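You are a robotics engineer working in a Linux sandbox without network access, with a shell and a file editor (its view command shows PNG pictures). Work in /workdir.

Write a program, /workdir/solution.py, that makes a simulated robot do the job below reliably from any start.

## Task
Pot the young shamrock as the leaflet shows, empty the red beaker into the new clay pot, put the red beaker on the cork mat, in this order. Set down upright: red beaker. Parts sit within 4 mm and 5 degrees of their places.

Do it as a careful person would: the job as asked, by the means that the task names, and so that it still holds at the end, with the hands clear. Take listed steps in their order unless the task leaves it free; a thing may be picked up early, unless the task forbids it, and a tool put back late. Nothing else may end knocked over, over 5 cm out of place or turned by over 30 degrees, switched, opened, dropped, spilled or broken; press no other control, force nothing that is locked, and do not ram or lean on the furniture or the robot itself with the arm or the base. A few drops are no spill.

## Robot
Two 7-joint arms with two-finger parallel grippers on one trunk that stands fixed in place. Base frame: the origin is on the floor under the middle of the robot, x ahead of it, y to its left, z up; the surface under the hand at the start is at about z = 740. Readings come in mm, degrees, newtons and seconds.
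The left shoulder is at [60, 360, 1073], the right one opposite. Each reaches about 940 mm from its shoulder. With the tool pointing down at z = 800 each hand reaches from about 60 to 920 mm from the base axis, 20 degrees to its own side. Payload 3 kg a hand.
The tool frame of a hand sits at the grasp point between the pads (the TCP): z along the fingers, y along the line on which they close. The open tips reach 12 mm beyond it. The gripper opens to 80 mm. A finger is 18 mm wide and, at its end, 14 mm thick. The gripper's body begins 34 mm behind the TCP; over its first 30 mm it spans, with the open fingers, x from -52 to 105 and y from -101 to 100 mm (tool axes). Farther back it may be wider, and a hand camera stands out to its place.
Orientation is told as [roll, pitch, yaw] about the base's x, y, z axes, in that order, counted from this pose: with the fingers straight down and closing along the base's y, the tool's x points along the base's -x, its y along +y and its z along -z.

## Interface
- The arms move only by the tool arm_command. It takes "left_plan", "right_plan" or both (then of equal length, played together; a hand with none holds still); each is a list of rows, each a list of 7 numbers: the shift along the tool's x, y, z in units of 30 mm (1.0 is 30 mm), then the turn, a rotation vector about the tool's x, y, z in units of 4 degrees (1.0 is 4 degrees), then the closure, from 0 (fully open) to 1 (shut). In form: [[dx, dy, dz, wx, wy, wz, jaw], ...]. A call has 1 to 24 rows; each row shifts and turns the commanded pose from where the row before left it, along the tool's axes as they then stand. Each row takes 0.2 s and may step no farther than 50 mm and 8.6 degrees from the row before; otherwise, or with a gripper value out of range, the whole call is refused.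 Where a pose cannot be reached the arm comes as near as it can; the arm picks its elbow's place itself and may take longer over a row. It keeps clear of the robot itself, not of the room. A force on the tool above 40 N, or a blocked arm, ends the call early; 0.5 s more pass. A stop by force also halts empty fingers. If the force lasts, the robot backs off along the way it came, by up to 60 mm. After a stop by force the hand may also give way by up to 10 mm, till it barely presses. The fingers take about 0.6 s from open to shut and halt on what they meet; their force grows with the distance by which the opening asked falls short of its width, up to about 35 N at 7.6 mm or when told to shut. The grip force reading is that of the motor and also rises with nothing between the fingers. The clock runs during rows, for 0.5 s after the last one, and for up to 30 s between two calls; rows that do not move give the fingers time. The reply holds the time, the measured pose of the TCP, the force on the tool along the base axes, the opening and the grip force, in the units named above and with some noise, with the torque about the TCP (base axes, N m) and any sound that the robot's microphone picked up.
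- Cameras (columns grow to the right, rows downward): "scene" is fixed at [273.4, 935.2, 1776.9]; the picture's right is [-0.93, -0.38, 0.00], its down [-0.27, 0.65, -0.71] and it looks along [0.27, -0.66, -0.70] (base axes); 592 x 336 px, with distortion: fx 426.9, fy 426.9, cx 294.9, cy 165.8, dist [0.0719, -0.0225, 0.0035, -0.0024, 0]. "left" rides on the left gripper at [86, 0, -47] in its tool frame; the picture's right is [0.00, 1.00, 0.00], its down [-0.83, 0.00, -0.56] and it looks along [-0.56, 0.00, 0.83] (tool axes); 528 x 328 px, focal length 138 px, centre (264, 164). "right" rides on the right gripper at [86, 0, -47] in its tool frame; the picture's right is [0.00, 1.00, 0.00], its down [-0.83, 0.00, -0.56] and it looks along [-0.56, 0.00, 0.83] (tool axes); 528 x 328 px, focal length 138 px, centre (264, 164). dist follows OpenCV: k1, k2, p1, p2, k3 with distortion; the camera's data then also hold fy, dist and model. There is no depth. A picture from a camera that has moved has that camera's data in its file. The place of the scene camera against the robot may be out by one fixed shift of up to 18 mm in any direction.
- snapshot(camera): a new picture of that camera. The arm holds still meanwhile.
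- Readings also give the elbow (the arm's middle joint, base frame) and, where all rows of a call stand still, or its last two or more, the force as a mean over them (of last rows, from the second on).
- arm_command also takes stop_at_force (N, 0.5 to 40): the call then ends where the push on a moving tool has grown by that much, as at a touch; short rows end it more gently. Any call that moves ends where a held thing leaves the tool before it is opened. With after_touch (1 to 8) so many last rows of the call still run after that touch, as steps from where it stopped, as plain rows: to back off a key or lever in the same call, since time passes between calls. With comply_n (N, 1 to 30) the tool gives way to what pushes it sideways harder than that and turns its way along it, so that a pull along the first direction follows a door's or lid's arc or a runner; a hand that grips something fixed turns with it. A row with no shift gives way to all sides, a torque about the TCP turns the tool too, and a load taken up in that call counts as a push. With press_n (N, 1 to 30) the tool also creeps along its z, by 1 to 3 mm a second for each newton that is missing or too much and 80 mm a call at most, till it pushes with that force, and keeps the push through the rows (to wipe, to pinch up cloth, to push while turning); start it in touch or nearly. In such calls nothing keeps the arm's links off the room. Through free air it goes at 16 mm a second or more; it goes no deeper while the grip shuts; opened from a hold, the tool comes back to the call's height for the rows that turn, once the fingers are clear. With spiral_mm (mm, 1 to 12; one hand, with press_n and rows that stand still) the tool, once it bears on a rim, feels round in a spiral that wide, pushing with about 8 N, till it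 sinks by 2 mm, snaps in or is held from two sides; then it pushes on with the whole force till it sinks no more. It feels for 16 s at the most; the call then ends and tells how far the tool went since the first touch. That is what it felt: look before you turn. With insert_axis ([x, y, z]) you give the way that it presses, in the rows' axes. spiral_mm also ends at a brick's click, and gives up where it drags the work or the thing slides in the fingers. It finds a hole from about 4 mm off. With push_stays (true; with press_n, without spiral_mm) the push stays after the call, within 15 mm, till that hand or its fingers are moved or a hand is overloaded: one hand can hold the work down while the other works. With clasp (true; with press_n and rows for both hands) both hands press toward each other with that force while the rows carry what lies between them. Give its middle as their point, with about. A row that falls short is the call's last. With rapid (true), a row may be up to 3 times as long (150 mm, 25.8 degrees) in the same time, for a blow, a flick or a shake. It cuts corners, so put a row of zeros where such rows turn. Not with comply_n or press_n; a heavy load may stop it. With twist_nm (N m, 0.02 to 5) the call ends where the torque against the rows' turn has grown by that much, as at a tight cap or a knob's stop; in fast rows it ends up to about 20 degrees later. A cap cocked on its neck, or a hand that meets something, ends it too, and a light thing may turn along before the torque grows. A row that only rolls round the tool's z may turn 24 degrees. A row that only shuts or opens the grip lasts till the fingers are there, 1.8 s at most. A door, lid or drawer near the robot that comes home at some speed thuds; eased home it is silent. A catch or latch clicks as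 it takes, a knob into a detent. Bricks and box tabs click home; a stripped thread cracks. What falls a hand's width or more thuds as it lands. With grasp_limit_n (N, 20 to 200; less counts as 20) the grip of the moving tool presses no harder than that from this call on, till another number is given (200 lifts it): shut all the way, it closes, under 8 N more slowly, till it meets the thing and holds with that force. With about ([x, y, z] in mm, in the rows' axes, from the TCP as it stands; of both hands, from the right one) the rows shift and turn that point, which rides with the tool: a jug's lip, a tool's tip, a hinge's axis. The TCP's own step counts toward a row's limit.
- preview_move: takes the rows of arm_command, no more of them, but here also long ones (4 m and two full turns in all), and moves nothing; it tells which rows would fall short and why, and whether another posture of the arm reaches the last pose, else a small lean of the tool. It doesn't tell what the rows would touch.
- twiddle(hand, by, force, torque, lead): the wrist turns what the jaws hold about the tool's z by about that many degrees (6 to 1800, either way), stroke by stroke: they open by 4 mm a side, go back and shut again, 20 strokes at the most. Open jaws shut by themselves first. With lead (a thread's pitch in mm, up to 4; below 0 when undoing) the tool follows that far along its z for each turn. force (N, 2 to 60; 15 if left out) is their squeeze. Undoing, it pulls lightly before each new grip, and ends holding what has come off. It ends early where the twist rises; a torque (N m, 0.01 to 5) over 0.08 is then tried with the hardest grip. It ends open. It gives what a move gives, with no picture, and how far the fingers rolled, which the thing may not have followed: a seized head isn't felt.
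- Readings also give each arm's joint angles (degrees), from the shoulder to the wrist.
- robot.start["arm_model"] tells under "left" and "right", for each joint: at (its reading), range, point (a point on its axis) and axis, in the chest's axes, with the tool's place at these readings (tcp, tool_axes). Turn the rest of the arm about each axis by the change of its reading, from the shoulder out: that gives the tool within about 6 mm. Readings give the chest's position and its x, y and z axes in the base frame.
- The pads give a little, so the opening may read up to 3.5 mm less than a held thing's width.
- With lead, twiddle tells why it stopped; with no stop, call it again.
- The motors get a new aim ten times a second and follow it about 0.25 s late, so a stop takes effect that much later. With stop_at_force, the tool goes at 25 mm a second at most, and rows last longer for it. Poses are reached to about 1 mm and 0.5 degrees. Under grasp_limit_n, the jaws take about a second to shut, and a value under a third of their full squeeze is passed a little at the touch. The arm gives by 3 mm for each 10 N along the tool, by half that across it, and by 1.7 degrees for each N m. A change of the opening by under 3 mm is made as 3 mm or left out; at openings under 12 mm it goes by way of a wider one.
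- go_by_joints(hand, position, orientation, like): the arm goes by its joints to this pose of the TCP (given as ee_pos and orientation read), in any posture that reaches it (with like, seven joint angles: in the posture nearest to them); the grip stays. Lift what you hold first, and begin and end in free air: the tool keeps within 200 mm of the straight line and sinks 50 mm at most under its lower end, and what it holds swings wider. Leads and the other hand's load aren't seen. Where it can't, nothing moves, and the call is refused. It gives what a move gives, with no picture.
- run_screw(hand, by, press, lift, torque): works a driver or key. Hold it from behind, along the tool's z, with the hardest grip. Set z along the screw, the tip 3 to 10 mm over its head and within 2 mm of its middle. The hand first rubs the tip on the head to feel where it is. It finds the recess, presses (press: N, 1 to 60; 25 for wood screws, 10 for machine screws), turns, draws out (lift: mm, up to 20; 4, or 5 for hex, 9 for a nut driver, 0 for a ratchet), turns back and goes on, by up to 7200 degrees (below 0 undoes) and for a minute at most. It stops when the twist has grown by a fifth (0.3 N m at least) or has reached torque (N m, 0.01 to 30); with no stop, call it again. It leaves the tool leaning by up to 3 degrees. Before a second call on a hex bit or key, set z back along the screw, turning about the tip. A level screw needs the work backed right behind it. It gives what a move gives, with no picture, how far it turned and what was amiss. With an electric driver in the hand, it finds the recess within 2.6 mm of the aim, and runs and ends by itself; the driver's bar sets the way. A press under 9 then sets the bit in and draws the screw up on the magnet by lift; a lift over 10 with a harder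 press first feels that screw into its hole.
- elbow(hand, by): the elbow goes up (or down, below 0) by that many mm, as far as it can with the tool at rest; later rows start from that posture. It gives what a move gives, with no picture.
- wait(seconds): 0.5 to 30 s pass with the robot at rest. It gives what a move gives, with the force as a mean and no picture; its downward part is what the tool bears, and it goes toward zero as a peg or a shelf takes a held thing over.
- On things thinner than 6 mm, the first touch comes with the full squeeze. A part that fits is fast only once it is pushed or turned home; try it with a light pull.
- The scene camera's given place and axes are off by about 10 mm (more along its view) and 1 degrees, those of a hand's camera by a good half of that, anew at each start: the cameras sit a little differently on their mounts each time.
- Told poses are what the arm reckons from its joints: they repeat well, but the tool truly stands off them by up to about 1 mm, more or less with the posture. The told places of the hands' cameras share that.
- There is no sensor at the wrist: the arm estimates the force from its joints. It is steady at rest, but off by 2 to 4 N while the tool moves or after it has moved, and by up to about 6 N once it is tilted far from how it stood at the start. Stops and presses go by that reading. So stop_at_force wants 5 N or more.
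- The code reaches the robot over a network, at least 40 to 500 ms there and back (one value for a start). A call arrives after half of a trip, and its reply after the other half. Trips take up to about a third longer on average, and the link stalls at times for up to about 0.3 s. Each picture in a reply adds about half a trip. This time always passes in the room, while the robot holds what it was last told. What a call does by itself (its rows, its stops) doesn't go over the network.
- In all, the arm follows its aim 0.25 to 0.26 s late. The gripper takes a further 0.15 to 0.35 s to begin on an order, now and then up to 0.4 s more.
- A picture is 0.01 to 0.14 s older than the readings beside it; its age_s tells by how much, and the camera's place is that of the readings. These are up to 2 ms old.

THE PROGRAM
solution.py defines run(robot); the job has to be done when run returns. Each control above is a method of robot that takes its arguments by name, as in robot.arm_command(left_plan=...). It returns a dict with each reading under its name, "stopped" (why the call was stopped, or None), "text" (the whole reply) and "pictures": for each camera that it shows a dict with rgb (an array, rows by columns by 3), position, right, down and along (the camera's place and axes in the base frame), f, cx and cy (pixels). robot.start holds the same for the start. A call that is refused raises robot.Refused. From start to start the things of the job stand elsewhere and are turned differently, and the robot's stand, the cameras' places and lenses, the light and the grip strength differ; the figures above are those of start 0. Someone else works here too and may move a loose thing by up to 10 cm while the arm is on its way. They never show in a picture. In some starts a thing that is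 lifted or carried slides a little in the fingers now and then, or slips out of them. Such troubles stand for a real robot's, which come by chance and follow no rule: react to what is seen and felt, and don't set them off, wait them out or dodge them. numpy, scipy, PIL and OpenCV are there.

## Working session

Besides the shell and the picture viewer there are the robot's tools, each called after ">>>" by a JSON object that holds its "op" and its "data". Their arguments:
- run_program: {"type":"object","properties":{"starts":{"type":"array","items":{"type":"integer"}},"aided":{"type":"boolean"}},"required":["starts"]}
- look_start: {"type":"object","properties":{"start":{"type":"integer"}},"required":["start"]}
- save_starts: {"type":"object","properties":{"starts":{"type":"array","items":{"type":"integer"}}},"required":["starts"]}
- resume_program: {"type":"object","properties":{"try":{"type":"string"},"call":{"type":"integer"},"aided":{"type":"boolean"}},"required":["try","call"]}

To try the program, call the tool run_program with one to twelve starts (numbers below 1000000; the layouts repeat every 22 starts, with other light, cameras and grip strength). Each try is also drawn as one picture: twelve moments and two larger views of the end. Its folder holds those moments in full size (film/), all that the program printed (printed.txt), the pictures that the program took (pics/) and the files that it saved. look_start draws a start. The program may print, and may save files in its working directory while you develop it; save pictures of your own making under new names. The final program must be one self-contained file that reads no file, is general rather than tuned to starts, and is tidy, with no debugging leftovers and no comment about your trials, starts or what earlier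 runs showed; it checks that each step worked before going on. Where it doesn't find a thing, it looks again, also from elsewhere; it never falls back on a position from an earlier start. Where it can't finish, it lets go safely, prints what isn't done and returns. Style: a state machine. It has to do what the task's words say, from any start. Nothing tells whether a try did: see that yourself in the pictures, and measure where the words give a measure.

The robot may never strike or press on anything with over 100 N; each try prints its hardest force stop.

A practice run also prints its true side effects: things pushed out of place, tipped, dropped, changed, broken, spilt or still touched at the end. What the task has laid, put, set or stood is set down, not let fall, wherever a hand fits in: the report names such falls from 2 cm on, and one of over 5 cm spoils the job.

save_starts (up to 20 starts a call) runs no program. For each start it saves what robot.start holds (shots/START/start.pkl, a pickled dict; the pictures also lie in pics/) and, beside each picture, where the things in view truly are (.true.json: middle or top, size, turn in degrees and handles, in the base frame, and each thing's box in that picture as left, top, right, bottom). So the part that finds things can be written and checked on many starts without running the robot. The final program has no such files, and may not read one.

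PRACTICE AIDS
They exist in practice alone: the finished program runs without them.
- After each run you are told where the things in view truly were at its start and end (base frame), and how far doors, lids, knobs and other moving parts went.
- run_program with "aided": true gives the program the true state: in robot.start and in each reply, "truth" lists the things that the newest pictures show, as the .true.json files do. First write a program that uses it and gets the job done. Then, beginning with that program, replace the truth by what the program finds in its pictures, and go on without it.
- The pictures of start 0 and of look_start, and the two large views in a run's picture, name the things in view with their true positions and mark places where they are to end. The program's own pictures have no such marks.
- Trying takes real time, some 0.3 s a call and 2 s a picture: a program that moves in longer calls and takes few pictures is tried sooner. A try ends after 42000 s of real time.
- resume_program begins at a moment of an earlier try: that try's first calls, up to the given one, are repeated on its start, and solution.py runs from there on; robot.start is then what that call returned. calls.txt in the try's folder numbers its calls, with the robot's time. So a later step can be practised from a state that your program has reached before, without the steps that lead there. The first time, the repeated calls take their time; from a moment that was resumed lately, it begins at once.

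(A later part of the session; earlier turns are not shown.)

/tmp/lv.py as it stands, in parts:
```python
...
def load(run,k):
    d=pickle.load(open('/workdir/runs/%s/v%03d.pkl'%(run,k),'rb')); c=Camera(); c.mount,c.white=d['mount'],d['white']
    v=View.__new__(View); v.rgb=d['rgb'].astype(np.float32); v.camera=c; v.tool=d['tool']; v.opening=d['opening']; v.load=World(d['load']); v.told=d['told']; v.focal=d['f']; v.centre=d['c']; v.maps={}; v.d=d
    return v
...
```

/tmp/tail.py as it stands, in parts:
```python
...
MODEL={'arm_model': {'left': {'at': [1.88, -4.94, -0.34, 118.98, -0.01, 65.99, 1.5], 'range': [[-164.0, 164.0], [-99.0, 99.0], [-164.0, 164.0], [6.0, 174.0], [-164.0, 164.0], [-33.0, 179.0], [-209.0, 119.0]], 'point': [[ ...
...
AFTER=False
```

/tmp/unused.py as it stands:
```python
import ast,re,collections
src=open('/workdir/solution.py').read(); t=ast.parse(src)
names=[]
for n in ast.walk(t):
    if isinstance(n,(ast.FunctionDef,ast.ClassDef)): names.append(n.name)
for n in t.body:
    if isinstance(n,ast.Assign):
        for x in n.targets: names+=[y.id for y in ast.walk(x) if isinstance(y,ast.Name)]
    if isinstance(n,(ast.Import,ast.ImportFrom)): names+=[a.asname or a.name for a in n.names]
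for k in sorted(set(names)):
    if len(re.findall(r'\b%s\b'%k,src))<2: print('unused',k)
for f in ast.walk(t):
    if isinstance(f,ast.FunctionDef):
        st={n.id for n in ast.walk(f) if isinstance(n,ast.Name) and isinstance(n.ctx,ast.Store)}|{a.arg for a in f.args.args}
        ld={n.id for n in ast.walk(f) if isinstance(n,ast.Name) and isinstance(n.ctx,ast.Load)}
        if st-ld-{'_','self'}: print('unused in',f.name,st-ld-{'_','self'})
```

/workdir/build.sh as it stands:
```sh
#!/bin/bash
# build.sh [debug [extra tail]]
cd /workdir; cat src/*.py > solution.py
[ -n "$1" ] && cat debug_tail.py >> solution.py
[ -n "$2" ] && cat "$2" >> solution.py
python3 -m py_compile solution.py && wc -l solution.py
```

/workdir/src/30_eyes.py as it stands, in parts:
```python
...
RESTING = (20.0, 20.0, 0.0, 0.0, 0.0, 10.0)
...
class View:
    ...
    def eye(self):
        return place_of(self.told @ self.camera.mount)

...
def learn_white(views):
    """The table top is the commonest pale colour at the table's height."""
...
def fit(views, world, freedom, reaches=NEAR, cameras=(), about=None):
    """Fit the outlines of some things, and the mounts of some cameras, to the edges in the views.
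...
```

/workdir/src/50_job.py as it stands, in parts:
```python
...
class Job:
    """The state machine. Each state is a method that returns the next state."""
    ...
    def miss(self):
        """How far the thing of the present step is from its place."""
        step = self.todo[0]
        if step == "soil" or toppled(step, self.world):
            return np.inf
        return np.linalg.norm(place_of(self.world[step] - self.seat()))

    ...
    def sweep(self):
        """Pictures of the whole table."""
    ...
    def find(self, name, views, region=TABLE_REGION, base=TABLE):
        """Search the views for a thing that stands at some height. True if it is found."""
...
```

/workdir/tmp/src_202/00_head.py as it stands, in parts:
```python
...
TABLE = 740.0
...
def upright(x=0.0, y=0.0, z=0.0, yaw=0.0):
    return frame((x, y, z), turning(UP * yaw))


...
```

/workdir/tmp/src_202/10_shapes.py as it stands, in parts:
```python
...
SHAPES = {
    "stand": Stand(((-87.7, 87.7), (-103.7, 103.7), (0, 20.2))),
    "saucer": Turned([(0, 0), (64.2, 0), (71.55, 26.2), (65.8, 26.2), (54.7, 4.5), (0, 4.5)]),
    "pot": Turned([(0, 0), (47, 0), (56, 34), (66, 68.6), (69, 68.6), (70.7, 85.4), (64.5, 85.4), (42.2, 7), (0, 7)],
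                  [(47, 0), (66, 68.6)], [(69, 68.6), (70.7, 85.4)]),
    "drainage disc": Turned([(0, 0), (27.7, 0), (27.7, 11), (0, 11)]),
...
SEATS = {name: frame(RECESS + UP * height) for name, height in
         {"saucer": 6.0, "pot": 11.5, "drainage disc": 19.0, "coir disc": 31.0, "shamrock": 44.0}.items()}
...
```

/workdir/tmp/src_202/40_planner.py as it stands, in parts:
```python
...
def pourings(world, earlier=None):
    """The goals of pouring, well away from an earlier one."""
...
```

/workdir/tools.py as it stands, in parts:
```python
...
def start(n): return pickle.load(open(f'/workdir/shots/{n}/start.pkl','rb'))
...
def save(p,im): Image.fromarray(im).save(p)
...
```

>>> {"op": "run_program", "data": {"starts": [1110,1062,1064,1102], "aided": true}}

```text
start 1110: the program ran to its end; ended at 694 s after 382 calls; force stops 0; side effects: none; picture: runs/204_start1110/film.png
truly, at the start (base frame, mm): wooden pot stand middle [811.0, -81.0, 750.0], turned -161.0 degrees; yellow name label middle [648.0, -86.0, 769.0], turned -95.0 degrees; glazed saucer middle [614.0, 257.0, 753.0], turned -95.0 degrees; new clay pot middle [815.0, 276.0, 783.0], turned 168.0 degrees; drainage disc middle [599.0, 392.0, 746.0], turned 75.0 degrees; coir disc middle [842.0, 442.0, 747.0], turned 24.0 degrees; young shamrock middle [781.0, -320.0, 763.0], turned 138.0 degrees; red beaker middle [557.0, -79.0, 810.0], turned -76.0 degrees; cork mat top [616.0, -222.0, 745.0], turned -95.0 degrees; first young leaf tuft middle [755.0, -307.0, 830.0], turned to 0.0 degrees (shut -45.0, open 60.0); second young leaf tuft middle [763.0, -341.0, 834.0], turned to 0.0 degrees (shut -45.0, open 60.0); fifth young leaf tuft middle [785.0, -293.0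, 834.0], turned to 0.0 degrees (shut -45.0, open 60.0); third young leaf tuft middle [795.0, -342.0, 838.0], turned to 0.0 degrees (shut -45.0, open 60.0); fourth young leaf tuft middle [807.0, -315.0, 836.0], turned to 0.0 degrees (shut -45.0, open 60.0); cork mat middle [616.0, -222.0, 743.0], turned -95.0 degrees; little label block middle [648.0, -86.0, 750.0], turned -95.0 degrees
truly, at the end (base frame, mm): wooden pot stand middle [811.0, -81.0, 750.0], turned -161.0 degrees; yellow name label middle [784.0, 2.0, 769.0], turned -162.0 degrees; glazed saucer middle [816.0, -96.0, 759.0], turned -138.0 degrees; new clay pot middle [815.0, -96.0, 795.0], turned 157.0 degrees; young shamrock middle [816.0, -94.0, 807.0], turned 146.0 degrees; red beaker middle [616.0, -223.0, 816.0], turned -97.0 degrees; cork mat top [616.0, -222.0, 745.0], turned -95.0 degrees
truly, parts that move: first young leaf tuft turns from -45 (shut) to 60 (open) degrees: 0 at the start, -2.1 to 0 on the way, -0.6 at the end; second young leaf tuft turns from -45 (shut) to 60 (open) degrees: 0 at the start, -18.1 to 0 on the way, -0.6 at the end; fifth young leaf tuft turns from -45 (shut) to 60 (open) degrees: 0 at the start, -28.9 to 0 on the way, -0.5 at the end; third young leaf tuft turns from -45 (shut) to 60 (open) degrees: 0 at the start, 0 to 0 on the way, -0 at the end; fourth young leaf tuft turns from -45 (shut) to 60 (open) degrees: 0 at the start, 0 to 0 on the way, -0 at the end
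BLOTCH 0.82 [np.float32(0.55), np.float32(0.66), np.float32(0.72), np.float32(0.74), np.float32(0.81)] dark 0.917 pours 2 call 378 TRUEMISS (1.0,0.1) z746 tilt0 TRUEMISS (-0.5,-2.1) z784 tilt0

start 1062: the program ran to its end; ended at 701 s after 418 calls; force stops 0; side effects: none; picture: runs/204_start1062/film.png
truly, at the start (base frame, mm): wooden pot stand middle [777.0, -128.0, 750.0], turned 170.0 degrees; yellow name label middle [590.0, -256.0, 769.0], turned -67.0 degrees; glazed saucer middle [579.0, 125.0, 753.0], turned 49.0 degrees; new clay pot middle [823.0, 127.0, 783.0], turned -66.0 degrees; drainage disc middle [587.0, -81.0, 746.0], turned -30.0 degrees; coir disc middle [802.0, 365.0, 747.0], turned -135.0 degrees; young shamrock middle [851.0, -303.0, 763.0], turned -164.0 degrees; red beaker middle [774.0, -474.0, 810.0], turned 117.0 degrees; cork mat top [608.0, -421.0, 745.0], turned -1.0 degrees
truly, at the end (base frame, mm): wooden pot stand middle [777.0, -128.0, 750.0], turned -177.0 degrees; yellow name label middle [773.0, -40.0, 769.0], turned -177.0 degrees; glazed saucer middle [777.0, -144.0, 759.0], turned 38.0 degrees; new clay pot middle [776.0, -144.0, 795.0], turned -77.0 degrees; young shamrock middle [778.0, -143.0, 807.0], turned -141.0 degrees; red beaker middle [609.0, -420.0, 816.0], turned 113.0 degrees; cork mat top [609.0, -419.0, 745.0], turned -1.0 degrees; cork mat middle [609.0, -419.0, 743.0], turned -1.0 degrees
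truly, parts that move: fifth young leaf tuft turns from -45 (shut) to 60 (open) degrees: 0 at the start, -28.5 to 0 on the way, -0.5 at the end; fourth young leaf tuft turns from -45 (shut) to 60 (open) degrees: 0 at the start, 0 to 0 on the way, -0 at the end; first young leaf tuft turns from -45 (shut) to 60 (open) degrees: 0 at the start, -1.4 to 0 on the way, -0.4 at the end; third young leaf tuft turns from -45 (shut) to 60 (open) degrees: 0 at the start, 0 to 0 on the way, 0 at the end; second young leaf tuft turns from -45 (shut) to 60 (open) degrees: 0 at the start, -17.9 to 0 on the way, -0.6 at the end
BLOTCH 0.71 [np.float32(0.77), np.float32(0.69), np.float32(0.71), np.float32(0.68), np.float32(0.69)] dark 0.906 pours 2 call 336 TRUEMISS (-3.9,-3.1) z746 tilt0 TRUEMISS (-0.2,-1.0) z784 tilt0
BLOTCH 0.69 [np.float32(0.71), np.float32(0.62), np.float32(0.7), np.float32(0.7), np.float32(0.68)] dark 0.917 pours 2 call 375 TRUEMISS (2.1,-4.0) z746 tilt0 TRUEMISS (-0.2,-1.0) z784 tilt0
BLOTCH 0.80 [np.float32(0.77), np.float32(0.74), np.float32(0.75), np.float32(0.76), np.float32(0.71)] dark 0.915 pours 2 call 414 TRUEMISS (0.0,-1.0) z746 tilt0 TRUEMISS (-0.2,-1.0) z784 tilt0

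start 1064: the program ran to its end; ended at 675 s after 319 calls; force stops 0; side effects: none; picture: runs/204_start1064/film.png
truly, at the start (base frame, mm): wooden pot stand middle [644.0, -73.0, 750.0], turned -92.0 degrees; yellow name label middle [609.0, -264.0, 769.0], turned -98.0 degrees; glazed saucer middle [855.0, 298.0, 753.0], turned -52.0 degrees; new clay pot middle [633.0, 181.0, 783.0], turned 176.0 degrees; drainage disc middle [805.0, 76.0, 746.0], turned 131.0 degrees; coir disc middle [857.0, -25.0, 747.0], turned -115.0 degrees; young shamrock middle [901.0, -130.0, 763.0], turned -116.0 degrees; red beaker middle [705.0, -257.0, 810.0], turned -72.0 degrees; cork mat top [732.0, -480.0, 745.0], turned -73.0 degrees; little label block middle [609.0, -264.0, 750.0], turned -98.0 degrees; cork mat middle [732.0, -480.0, 743.0], turned -73.0 degrees
truly, at the end (base frame, mm): wooden pot stand middle [644.0, -73.0, 750.0], turned -92.0 degrees; yellow name label middle [556.0, -71.0, 769.0], turned -92.0 degrees; glazed saucer middle [658.0, -74.0, 759.0], turned -112.0 degrees; new clay pot middle [660.0, -75.0, 795.0], turned -171.0 degrees; drainage disc middle [658.0, -73.0, 765.0], turned 117.0 degrees; coir disc middle [660.0, -73.0, 777.0], turned 99.0 degrees; young shamrock middle [660.0, -74.0, 807.0], turned -58.0 degrees; red beaker middle [731.0, -482.0, 816.0], turned 141.0 degrees; cork mat top [732.0, -480.0, 745.0], turned -73.0 degrees
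truly, parts that move: fourth young leaf tuft turns from -45 (shut) to 60 (open) degrees: 0 at the start, -32.7 to 0 on the way, -0.2 at the end; fifth young leaf tuft turns from -45 (shut) to 60 (open) degrees: 0 at the start, -28 to 0 on the way, -0.6 at the end; third young leaf tuft turns from -45 (shut) to 60 (open) degrees: 0 at the start, 0 to 9 on the way, 0.3 at the end; first young leaf tuft turns from -45 (shut) to 60 (open) degrees: 0 at the start, -16.6 to 0 on the way, -0.6 at the end; second young leaf tuft turns from -45 (shut) to 60 (open) degrees: 0 at the start, -17.8 to 0 on the way, -0.6 at the end
BLOTCH 0.65 [np.float32(0.63), np.float32(0.58), np.float32(0.66), np.float32(0.62), np.float32(0.67)] dark 0.907 pours 2 call 315 TRUEMISS (1.6,-1.5) z746 tilt0 TRUEMISS (0.4,0.0) z784 tilt0

start 1102: the program ran to its end; ended at 765 s after 400 calls; force stops 0; side effects: none; picture: runs/204_start1102/film.png
truly, at the start (base frame, mm): wooden pot stand middle [787.0, 32.0, 750.0], turned 7.0 degrees; yellow name label middle [623.0, -75.0, 769.0], turned -109.0 degrees; glazed saucer middle [629.0, 288.0, 753.0], turned 36.0 degrees; new clay pot middle [857.0, 389.0, 783.0], turned 113.0 degrees; drainage disc middle [569.0, 468.0, 746.0], turned 135.0 degrees; coir disc middle [691.0, 504.0, 747.0], turned -70.0 degrees; young shamrock middle [805.0, -151.0, 763.0], turned 12.0 degrees; red beaker middle [783.0, -391.0, 810.0], turned 35.0 degrees; cork mat top [647.0, -246.0, 745.0], turned -43.0 degrees; third young leaf tuft middle [780.0, -150.0, 838.0], turned to 0.0 degrees (shut -45.0, open 60.0); fourth young leaf tuft middle [794.0, -176.0, 836.0], turned to 0.0 degrees (shut -45.0, open 60.0); second young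 leaf tuft middle [799.0, -124.0, 834.0], turned to 0.0 degrees (shut -45.0, open 60.0); fifth young leaf tuft middle [825.0, -170.0, 834.0], turned to 0.0 degrees (shut -45.0, open 60.0); first young leaf tuft middle [831.0, -138.0, 830.0], turned to 0.0 degrees (shut -45.0, open 60.0); cork mat middle [647.0, -246.0, 743.0], turned -43.0 degrees
truly, at the end (base frame, mm): wooden pot stand middle [787.0, 32.0, 750.0], turned 7.0 degrees; yellow name label middle [797.0, -55.0, 769.0], turned 7.0 degrees; glazed saucer middle [785.0, 48.0, 759.0], turned 47.0 degrees; new clay pot middle [785.0, 49.0, 795.0], turned 105.0 degrees; young shamrock middle [787.0, 48.0, 807.0], turned 23.0 degrees; red beaker middle [648.0, -249.0, 816.0], turned 64.0 degrees; cork mat top [647.0, -247.0, 745.0], turned -43.0 degrees
truly, parts that move: third young leaf tuft turns from -45 (shut) to 60 (open) degrees: 0 at the start, 0 to 1.8 on the way, 0.1 at the end; fourth young leaf tuft turns from -45 (shut) to 60 (open) degrees: 0 at the start, -13.6 to 0 on the way, -0.6 at the end; second young leaf tuft turns from -45 (shut) to 60 (open) degrees: 0 at the start, -21.7 to 0 on the way, -0.7 at the end; fifth young leaf tuft turns from -45 (shut) to 60 (open) degrees: 0 at the start, 0 to 0 on the way, -0 at the end; first young leaf tuft turns from -45 (shut) to 60 (open) degrees: 0 at the start, 0 to 0 on the way, -0 at the end
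BLOTCH 0.78 [np.float32(0.79), np.float32(0.77), np.float32(0.71), np.float32(0.82), np.float32(0.78)] dark 0.932 pours 2 call 396 TRUEMISS (2.1,-0.8) z746 tilt0 TRUEMISS (1.9,-0.1) z784 tilt0
```

```bash
cd /workdir && cat > /tmp/fl3.py <<'E'
import sys,glob,json
from PIL import Image, ImageDraw
import numpy as np, cv2
runs=[r for p in sys.argv[1:] for r in sorted(glob.glob('/workdir/runs/%s_*'%p))]
N=6; rows=(len(runs)+N-1)//N
W=Image.new('RGB',(N*250,500*rows))
for k,r in enumerate(runs):
    F=sorted(glob.glob(r+'/pics/*.png'),key=lambda f:int(f.split('/')[-1].split('_')[0]))
    for row,(fs,h) in enumerate(((F[-6:-1],16),(F[-1:],85))):
        f=fs[-1]; d=json.load(open(f[:-4]+'.json'))
        a=np.mean([np.array(Image.open(g).convert('RGB')).astype(np.float32) for g in fs],axis=0)
        p=np.array([0,0,-1.]); u=int(d['cx']+d['f']*(p@d['right'])/(p@d['along'])); v=int(d['cy']+d['f']*(p@d['down'])/(p@d['along']))
        a=np.pad(a,((100,100),(100,100),(0,0)))[v+100-h:v+100+h,u+100-h:u+100+h]
        a=cv2.GaussianBlur(a,(0,0),0.5)*110/np.median(a[10:22,10:22,0]) if row==0 else 255*(a/255)**.6
        c=Image.fromarray(a.clip(0,255).astype(np.uint8)).resize((250,250),Image.BICUBIC); ImageDraw.Draw(c).text((3,3),r.split('start')[1],fill=(0,0,255))
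        W.paste(c,(k%N*250,k//N*500+row*250))
W.save('/workdir/tmp/a.png')
E
python3 /tmp/fl3.py 204; diff -r src tmp/src_202
```

```text
diff -r src/30_eyes.py tmp/src_202/30_eyes.py
64c64
< # The holes in the drainage disc, spots on the beaker's floor, and the height at which its brim shows from just above.
---
> # The holes in the drainage disc, and the height at which the beaker's brim shows from just above it.
66d65
< SPOTS = np.vstack([ring(0, 4, 1), ring(6, 4, 8), ring(12, 4, 16), ring(18, 4, 32)])
309,315d307
< 
< 
< def blotch(views, points):
<     """The red of the darkest crumb-sized patch round some points, as a share of that of a middling one."""
<     patches = points[:, None] + np.vstack([ring(0, 0, 1), ring(1.7, 0, 6), ring(3.2, 0, 10)])
<     levels = np.mean([view.sample(view.rgb[..., 0], view.project(patches)) for view in views], axis=(0, 2))
<     return levels.min() / max(np.median(levels), 1.0)
diff -r src/50_job.py tmp/src_202/50_job.py
11c11
< AIMS = {"saucer": 2.0, "pot": 2.2, "drainage disc": 2.5, "coir disc": 2.2, "shamrock": 2.0, "label": 2.5, "beaker": 2.4}
---
> AIMS = {"saucer": 2.0, "pot": 2.2, "drainage disc": 2.5, "coir disc": 2.2, "shamrock": 2.0, "label": 2.5, "beaker": 3.0}
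30,31c30,31
< # The force that counts as a touch, the darkness of soil, and the share of the beaker's red that a crumb leaves.
< TOUCH, SOIL, CRUMB = 7.0, 0.967, 0.55
---
> # The force that counts as a touch, and the darkness of soil.
> TOUCH, SOIL = 7.0, 0.967
290c290
<         """Measure where the thing has come to rest. A beaker with soil left in it is poured once more."""
---
>         """Measure where the thing has come to rest. The floor of the beaker shows red if the soil is out."""
295c295
<         elif self.todo == [self.name] == ["beaker"] and not self.emptied(views):
---
>         elif self.todo == ["beaker"] and darkness(views, self.world, apply(self.world["beaker"], ring(12, 6))) > SOIL:
468,473d467
< 
<     def emptied(self, views):
<         """Whether the beaker's floor is red all over. It is dim and grainy, so more pictures are taken of it."""
<         views, pose = views + [self.look(self.arm) for _ in range(4)], self.world["beaker"]
<         covered = darkness(views, self.world, apply(pose, ring(12, 6))) > SOIL
<         return not covered and blotch(views, apply(pose, SPOTS)) > CRUMB
```

View /workdir/tmp/a.png

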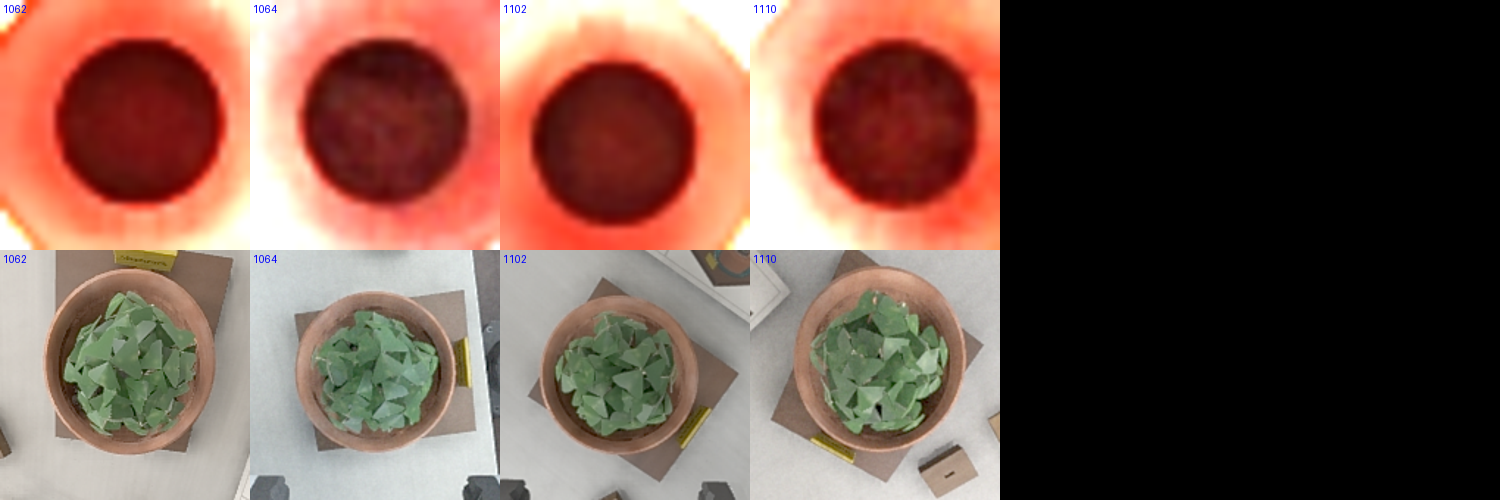

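```bash
cd /workdir && tail -n 42 tmp/last_bench.py | cut -c1-260; echo ------; cat /tmp/tail.py | cut -c1-260 | head -40; ls -t /tmp/*.py | head -20; grep -n "def miss" -A32 src/50_job.py
```

```text
    def give_up(self):
        """Put whatever is still held down on a free spot."""
        if self.holding():
            load = self.arm.pose @ self.held
            delivery = plan_delivery(self.arm, self.name, load, self.free_places(), self.world)
            if delivery:
                self.arm.follow(delivery.path @ inverse(self.held))
            self.let_go()


def run(robot):
    Job(robot).run()
MODEL={'arm_model': {'left': {'at': [1.88, -4.94, -0.34, 118.98, -0.01, 65.99, 1.5], 'range': [[-164.0, 164.0], [-99.0, 99.0], [-164.0, 164.0], [6.0, 174.0], [-164.0, 164.0], [-33.0, 179.0], [-209.0, 119.0]], 'point': [[60.0, 360.0, 0.0], [60.0, 360.0, 0.0], [

def run(robot):
    import time
    rd = dict(robot.start); rd.setdefault('arm_model', MODEL); rd.setdefault('chest position', [0, 0, 1072.9]); rd.setdefault('chest axes', np.eye(3).tolist())
    rd.update(robot.wait(seconds=.5))
    arm = min((Arm(robot, s, rd) for s in ('left', 'right')), key=lambda a: a.opening); arm.closure = 1.0
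    T = {}
    def cen(n='red beaker'):
        T.update({t['name']: t for t in rd.get('truth') or [] if 'centre' in t}); return np.array(T[n]['centre'], float)
    c = cen(); home = np.array([619., -321., 816.]); axes = arm.pose[:3, :3]; rng = np.random.default_rng(1)
    V = {'A': (200, 1.5, (80, 62, 80, 62, 80)), 'B': (200, 1.5, (80, 57, 80, 57, 80)), 'C': (20, 1.5, (80, 57, 80)),
         'D': (200, 1.5, (58, 80, 57, 80)), 'E': (200, -1.0, (80, 57, 80))}
    f = open('log.txt', 'w')
    for k in range(120):
        name = list(V)[k % len(V)]; force, over, seq = V[name]
        off = place_of(arm.pose) - cen()
        ax = turning(UP * rng.uniform(-12, 12)) @ axes; R = ax @ arm.pose[:3, :3].T
        goal = frame(home + R @ off, ax)
        arm.follow([shifted(arm.pose, UP * 8), shifted(goal, UP * 8)], step=10)
        arm.follow([shifted(goal, UP * -over)], step=5, stop_at_force=7)
        if force < 200: arm.set_jaws(0, grasp_limit_n=force); arm.command([[0.] * 6 + [1.]] * 3)
        a = cen(); ay = np.column_stack([unit(ax[:, 1] * (1, 1, 0)), unit(ax[:, 2] * (1, 1, 0))]); out = []; o = arm.opening
        for s in seq:
            arm.set_jaws(s); out.append(np.round((cen() - a) @ ay).astype(int).tolist())
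        P = arm.pose; arm.follow([backed(P, 45)], step=10); d = (cen() - a) @ ay
        print(name, 'o%.1f' % o, '%.1f' % np.linalg.norm(d), T['red beaker']['tilt'], out, np.round(d, 1), file=f, flush=True)
        if T['red beaker']['tilt'] > 20: break
        g = backed(frame(cen(), ax), 2)
        arm.follow([backed(g, 45), g], step=12); arm.set_jaws(0, grasp_limit_n=200)
------
STATE={'cams': {'left': ([[0.9999805463693544, -0.006233319544484146, -0.0002293693615876612, -4.989446771967577], [0.006232417770665055, 0.9999735766621746, -0.0037420510672902976, -2.752723567644141], [0.0002526887009377315, 0.003740548745125772, 0.999992972
FIRST='shamrock'
MODEL={'arm_model': {'left': {'at': [1.88, -4.94, -0.34, 118.98, -0.01, 65.99, 1.5], 'range': [[-164.0, 164.0], [-99.0, 99.0], [-164.0, 164.0], [6.0, 174.0], [-164.0, 164.0], [-33.0, 179.0], [-209.0, 119.0]], 'point': [[60.0, 360.0, 0.0], [60.0, 360.0, 0.0], [

_J=Job.__init__
def _init(self,robot):
    robot.start.setdefault('arm_model',MODEL); robot.start.setdefault('chest position',[0,0,1072.9]); robot.start.setdefault('chest axes',np.eye(3).tolist())
    _J(self,robot); robot.T.update(STATE['truth'])
    if 'left_ee_pos' not in self.readings: self.readings.update(robot.wait(seconds=.5))
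    for a in self.arms:
        self.cameras[a].mount,self.cameras[a].white=map(np.array,STATE['cams'][a.side])
        if a.side==STATE['side']: self.arm=a
    self.world=World({k:np.array(p) for k,p in STATE['world'].items()}); self.todo=self.todo[self.todo.index(FIRST):]
    self.ground=cv2.convexHull(np.vstack([apply(np.array(p),SHAPES[n].skin)[:,:2] for n,p in STATE['g'].items()]).astype(np.float32))
    self.survey=lambda:self.choose
Job.__init__=_init

def HOOK(job,S):
    gr=job.grasp; left=[2]
    def grasp():
        arm=job.arm
        if job.name!='shamrock' or not left[0]: return gr()
        left[0]-=1; fo=arm.follow
        def follow(poses,**k):
            arm.follow=fo; P=arm.pose
            if left[0]==1: return fo(poses,**k)   # first: natural
            arm.set_jaws(arm.opening+12); fo([shifted(P,UP*20)],step=8); arm.set_jaws(0,grasp_limit_n=20); S.log('FORCED SLIDE o%.1f'%arm.opening)
            return fo(poses,**k)
        arm.follow=follow
        r=gr(); S.log('after grasp',getattr(r,'__name__',r),arm.slipped)
        if left[0]==1 and not arm.slipped:
            # put it back and force the slide
            fo([shifted(arm.pose,UP*-24)],step=8); job.release(); job.doubted.add('shamrock'); return job.locate
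        return r
    grasp.__name__='grasp'; job.grasp=grasp
    ch=job.choose
    def choose():
        if job.todo[0]=='label': job.todo=[]; return None
        return ch()
    choose.__name__='choose'; job.choose=choose
/tmp/fl3.py
/tmp/crumb_tail.py
/tmp/crumb2.py
/tmp/crumb.py
/tmp/z1110.py
/tmp/m1110.py
/tmp/x_sunk.py
/tmp/bw.py
/tmp/x_fs.py
/tmp/x_k2.py
/tmp/pk.py
/tmp/x_k.py
/tmp/side.py
/tmp/tilt.py
/tmp/fl4.py
/tmp/fl2.py
/tmp/m75.py
/tmp/m73.py
/tmp/ua.py
/tmp/tail.py
339:    def miss(self):
340-        """How far the thing of the present step is from its place."""
341-        step = self.todo[0]
342-        if step == "soil" or toppled(step, self.world):
343-            return np.inf
344-        return np.linalg.norm(place_of(self.world[step] - self.seat()))
345-
346-    def task(self):
347-        """The thing to take in hand for the present step, and its goals."""
348-        step = self.todo[0]
349-        if step == "soil":
350-            return "beaker", pourings(self.world, *self.pours[-1:])
351-        if step in DISCS and self.miss() < NEARLY:
352-            return "label", nudgings(step, self.world[step], self.seat())
353-        return step, seatings(step, self.seat())
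354-
355-    def plan(self, name, goals, daring=False):
356-        """A transfer toward the goals.
357-
358-        An awkward stand is moved first, what has toppled is stood aside, and a disc that defies nudges is dumped.
359-        """
360-        step, arms, world, ground = self.todo[0], self.arms, self.world, self.ground
361-        for arm in arms:
362-            arm.daring = daring or handling_of(name, world) is RAISING
363-        awkward = step == "saucer" and self.tries[step] < PATIENCE and not self.workable()
364-        astray = step in DISCS and TOLERANCE < self.miss() < POTTED and self.tries["dump"] < 3
365-        stubborn = astray and (self.miss() > CRAMPED or self.tries[step] >= PATIENCE)
366-        loose = [thing for thing in reversed(self.todo) if thing not in ("soil", "label")]
367-        if self.jolted or toppled(name, world):
368-            return plan_step(arms, name, free_placings(arms, name, world, ground, True), world, ground, [*loose, name])
369-        return (awkward and plan_stand(arms, world, ground)
370-                or stubborn and plan_dump(arms, world, ground)
371-                or plan_step(arms, name, goals, world, ground, loose)
```

```bash
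cd /workdir && grep '^MODEL=' /tmp/tail.py > /tmp/rep_tail.py && cat >> /tmp/rep_tail.py <<'E'
SAVE=AFTER=False
_J=Job.__init__
def _init(self,robot):
    robot.start.setdefault('arm_model',MODEL.get('arm_model',MODEL) if 'left' not in MODEL else MODEL); robot.start.setdefault('chest position',[0,0,1072.9]); robot.start.setdefault('chest axes',np.eye(3).tolist())
    robot.start.update(robot.wait(seconds=.5))
    _J(self,robot)
    def survey():
        views=self.sweep(); T=robot.T; W=self.world
        for c in self.cameras.values(): c.white=learn_white([v for v in views if v.camera is c])
        for k in ('stand','mat','block'): W[k]=upright(*T[k]['centre'][:2],TABLE,T[k]['yaw'])
        W['beaker']=upright(*T['beaker']['centre'][:2],TABLE+SHAPES['mat'].height)
        for k,s in SEATS.items():
            P=W['stand']@s; W[k]=upright(*T[k]['centre'][:2],P[2,3],T[k]['yaw']) if k in T else P
        fit(views,W,dict.fromkeys(('stand','mat','beaker','pot'),RESTING),(8,6,4,3,2,1.5),tuple(self.cameras.values()))
        self.find('leaflet',views)
        self.ground=cv2.convexHull(np.array([[540,-380],[880,-380],[880,480],[540,480]],np.float32))
        g=pourings(W)[0]; self.pours=[g,g]; self.todo=['beaker']; self.name='beaker'
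        return self.check
    self.survey=survey
Job.__init__=_init
def HOOK(job,S):
    G=globals(); b=G['blotch']
    def bl(views,pts):
        r=b(views,pts); print('BLOTCH %.2f'%r,['%.2f'%b([v],pts) for v in views],'pours',len(job.pours),'call',S.n,S.miss('beaker'),S.miss('shamrock')); return r
    G['blotch']=bl
E
python3 -c "
exec(open('/tmp/rep_tail.py').readline()); print(MODEL.keys())"; grep -n "arm_model" src/*.py; ./build.sh debug /tmp/rep_tail.py
```

```text
dict_keys(['arm_model', 'chest position', 'chest axes'])
src/20_arm.py:111:        self.chain = Chain(readings["arm_model"][side], readings["chest position"], readings["chest axes"])
2138 solution.py
```

>>> {"op": "resume_program", "data": {"try": "203_start1110", "call": 414, "aided": true}}

```text
start 1110: the program ran to its end; ended at 923 s after 122 calls; force stops 0; side effects: none; picture: runs/205_start1110/film.png
truly, at the start (base frame, mm): wooden pot stand middle [811.0, -81.0, 750.0], turned -161.0 degrees; yellow name label middle [648.0, -86.0, 769.0], turned -95.0 degrees; glazed saucer middle [614.0, 257.0, 753.0], turned -95.0 degrees; new clay pot middle [815.0, 276.0, 783.0], turned 168.0 degrees; drainage disc middle [599.0, 392.0, 746.0], turned 75.0 degrees; coir disc middle [842.0, 442.0, 747.0], turned 24.0 degrees; young shamrock middle [781.0, -320.0, 763.0], turned 138.0 degrees; red beaker middle [557.0, -79.0, 810.0], turned -76.0 degrees; cork mat top [616.0, -222.0, 745.0], turned -95.0 degrees; first young leaf tuft middle [755.0, -307.0, 830.0], turned to 0.0 degrees (shut -45.0, open 60.0); second young leaf tuft middle [763.0, -341.0, 834.0], turned to 0.0 degrees (shut -45.0, open 60.0); fifth young leaf tuft middle [785.0, -293.0, 834.0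], turned to 0.0 degrees (shut -45.0, open 60.0); third young leaf tuft middle [795.0, -342.0, 838.0], turned to 0.0 degrees (shut -45.0, open 60.0); fourth young leaf tuft middle [807.0, -315.0, 836.0], turned to 0.0 degrees (shut -45.0, open 60.0); cork mat middle [616.0, -222.0, 743.0], turned -95.0 degrees; little label block middle [648.0, -86.0, 750.0], turned -95.0 degrees
truly, at the end (base frame, mm): wooden pot stand middle [811.0, -81.0, 750.0], turned -161.0 degrees; yellow name label middle [783.0, 2.0, 769.0], turned -161.0 degrees; glazed saucer middle [816.0, -96.0, 759.0], turned -137.0 degrees; new clay pot middle [815.0, -96.0, 795.0], turned 157.0 degrees; young shamrock middle [817.0, -97.0, 807.0], turned 149.0 degrees; red beaker middle [616.0, -224.0, 816.0], turned -106.0 degrees; cork mat top [615.0, -223.0, 745.0], turned -95.0 degrees
truly, parts that move: first young leaf tuft turns from -45 (shut) to 60 (open) degrees: 0 at the start, -1.2 to 0 on the way, -0.6 at the end; second young leaf tuft turns from -45 (shut) to 60 (open) degrees: 0 at the start, -17.1 to 0 on the way, -0.4 at the end; fifth young leaf tuft turns from -45 (shut) to 60 (open) degrees: 0 at the start, -31.4 to 0 on the way, -0.5 at the end; third young leaf tuft turns from -45 (shut) to 60 (open) degrees: 0 at the start, 0 to 0 on the way, 0 at the end; fourth young leaf tuft turns from -45 (shut) to 60 (open) degrees: 0 at the start, 0 to 0 on the way, 0 at the end
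BLOTCH 0.25 ['0.21', '0.16', '0.18', '0.21', '0.11'] pours 2 call 29 TRUEMISS (-1.2,1.9) z746 tilt0 TRUEMISS (-0.5,1.1) z784 tilt0
BLOTCH 0.83 ['0.70', '0.74', '0.78', '0.76', '0.66'] pours 3 call 118 TRUEMISS (0.9,1.1) z746 tilt0 TRUEMISS (-0.5,1.1) z784 tilt0
```

```bash
cd /workdir && ./build.sh && python3 /tmp/unused.py; awk 'length>120' solution.py; cp solution.py tmp/clean_206.py; diff tmp/clean_202.py solution.py; grep -n "open(\|pickle\|truth" solution.py
```

```text
1993 solution.py
unused in search {'score'}
500c500
< # The holes in the drainage disc, and the height at which the beaker's brim shows from just above it.
---
> # The holes in the drainage disc, spots on the beaker's floor, and the height at which its brim shows from just above.
501a502
> SPOTS = np.vstack([ring(0, 4, 1), ring(6, 4, 8), ring(12, 4, 16), ring(18, 4, 32)])
745a747,753
> def blotch(views, points):
>     """The red of the darkest crumb-sized patch round some points, as a share of that of a middling one."""
>     patches = points[:, None] + np.vstack([ring(0, 0, 1), ring(1.7, 0, 6), ring(3.2, 0, 10)])
>     levels = np.mean([view.sample(view.rgb[..., 0], view.project(patches)) for view in views], axis=(0, 2))
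>     return levels.min() / max(np.median(levels), 1.0)
> 
> 
1359c1367
< AIMS = {"saucer": 2.0, "pot": 2.2, "drainage disc": 2.5, "coir disc": 2.2, "shamrock": 2.0, "label": 2.5, "beaker": 3.0}
---
> AIMS = {"saucer": 2.0, "pot": 2.2, "drainage disc": 2.5, "coir disc": 2.2, "shamrock": 2.0, "label": 2.5, "beaker": 2.4}
1378,1379c1386,1387
< # The force that counts as a touch, and the darkness of soil.
< TOUCH, SOIL = 7.0, 0.967
---
> # The force that counts as a touch, the darkness of soil, and the share of the beaker's red that a crumb leaves.
> TOUCH, SOIL, CRUMB = 7.0, 0.967, 0.55
1638c1646
<         """Measure where the thing has come to rest. The floor of the beaker shows red if the soil is out."""
---
>         """Measure where the thing has come to rest. A beaker with soil left in it is poured once more."""
1643c1651
<         elif self.todo == ["beaker"] and darkness(views, self.world, apply(self.world["beaker"], ring(12, 6))) > SOIL:
---
>         elif self.todo == [self.name] == ["beaker"] and not self.emptied(views):
1815a1824,1829
> 
>     def emptied(self, views):
>         """Whether the beaker's floor is red all over. It is dim and grainy, so more pictures are taken of it."""
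>         views, pose = views + [self.look(self.arm) for _ in range(4)], self.world["beaker"]
>         covered = darkness(views, self.world, apply(pose, ring(12, 6))) > SOIL
>         return not covered and blotch(views, apply(pose, SPOTS)) > CRUMB
```

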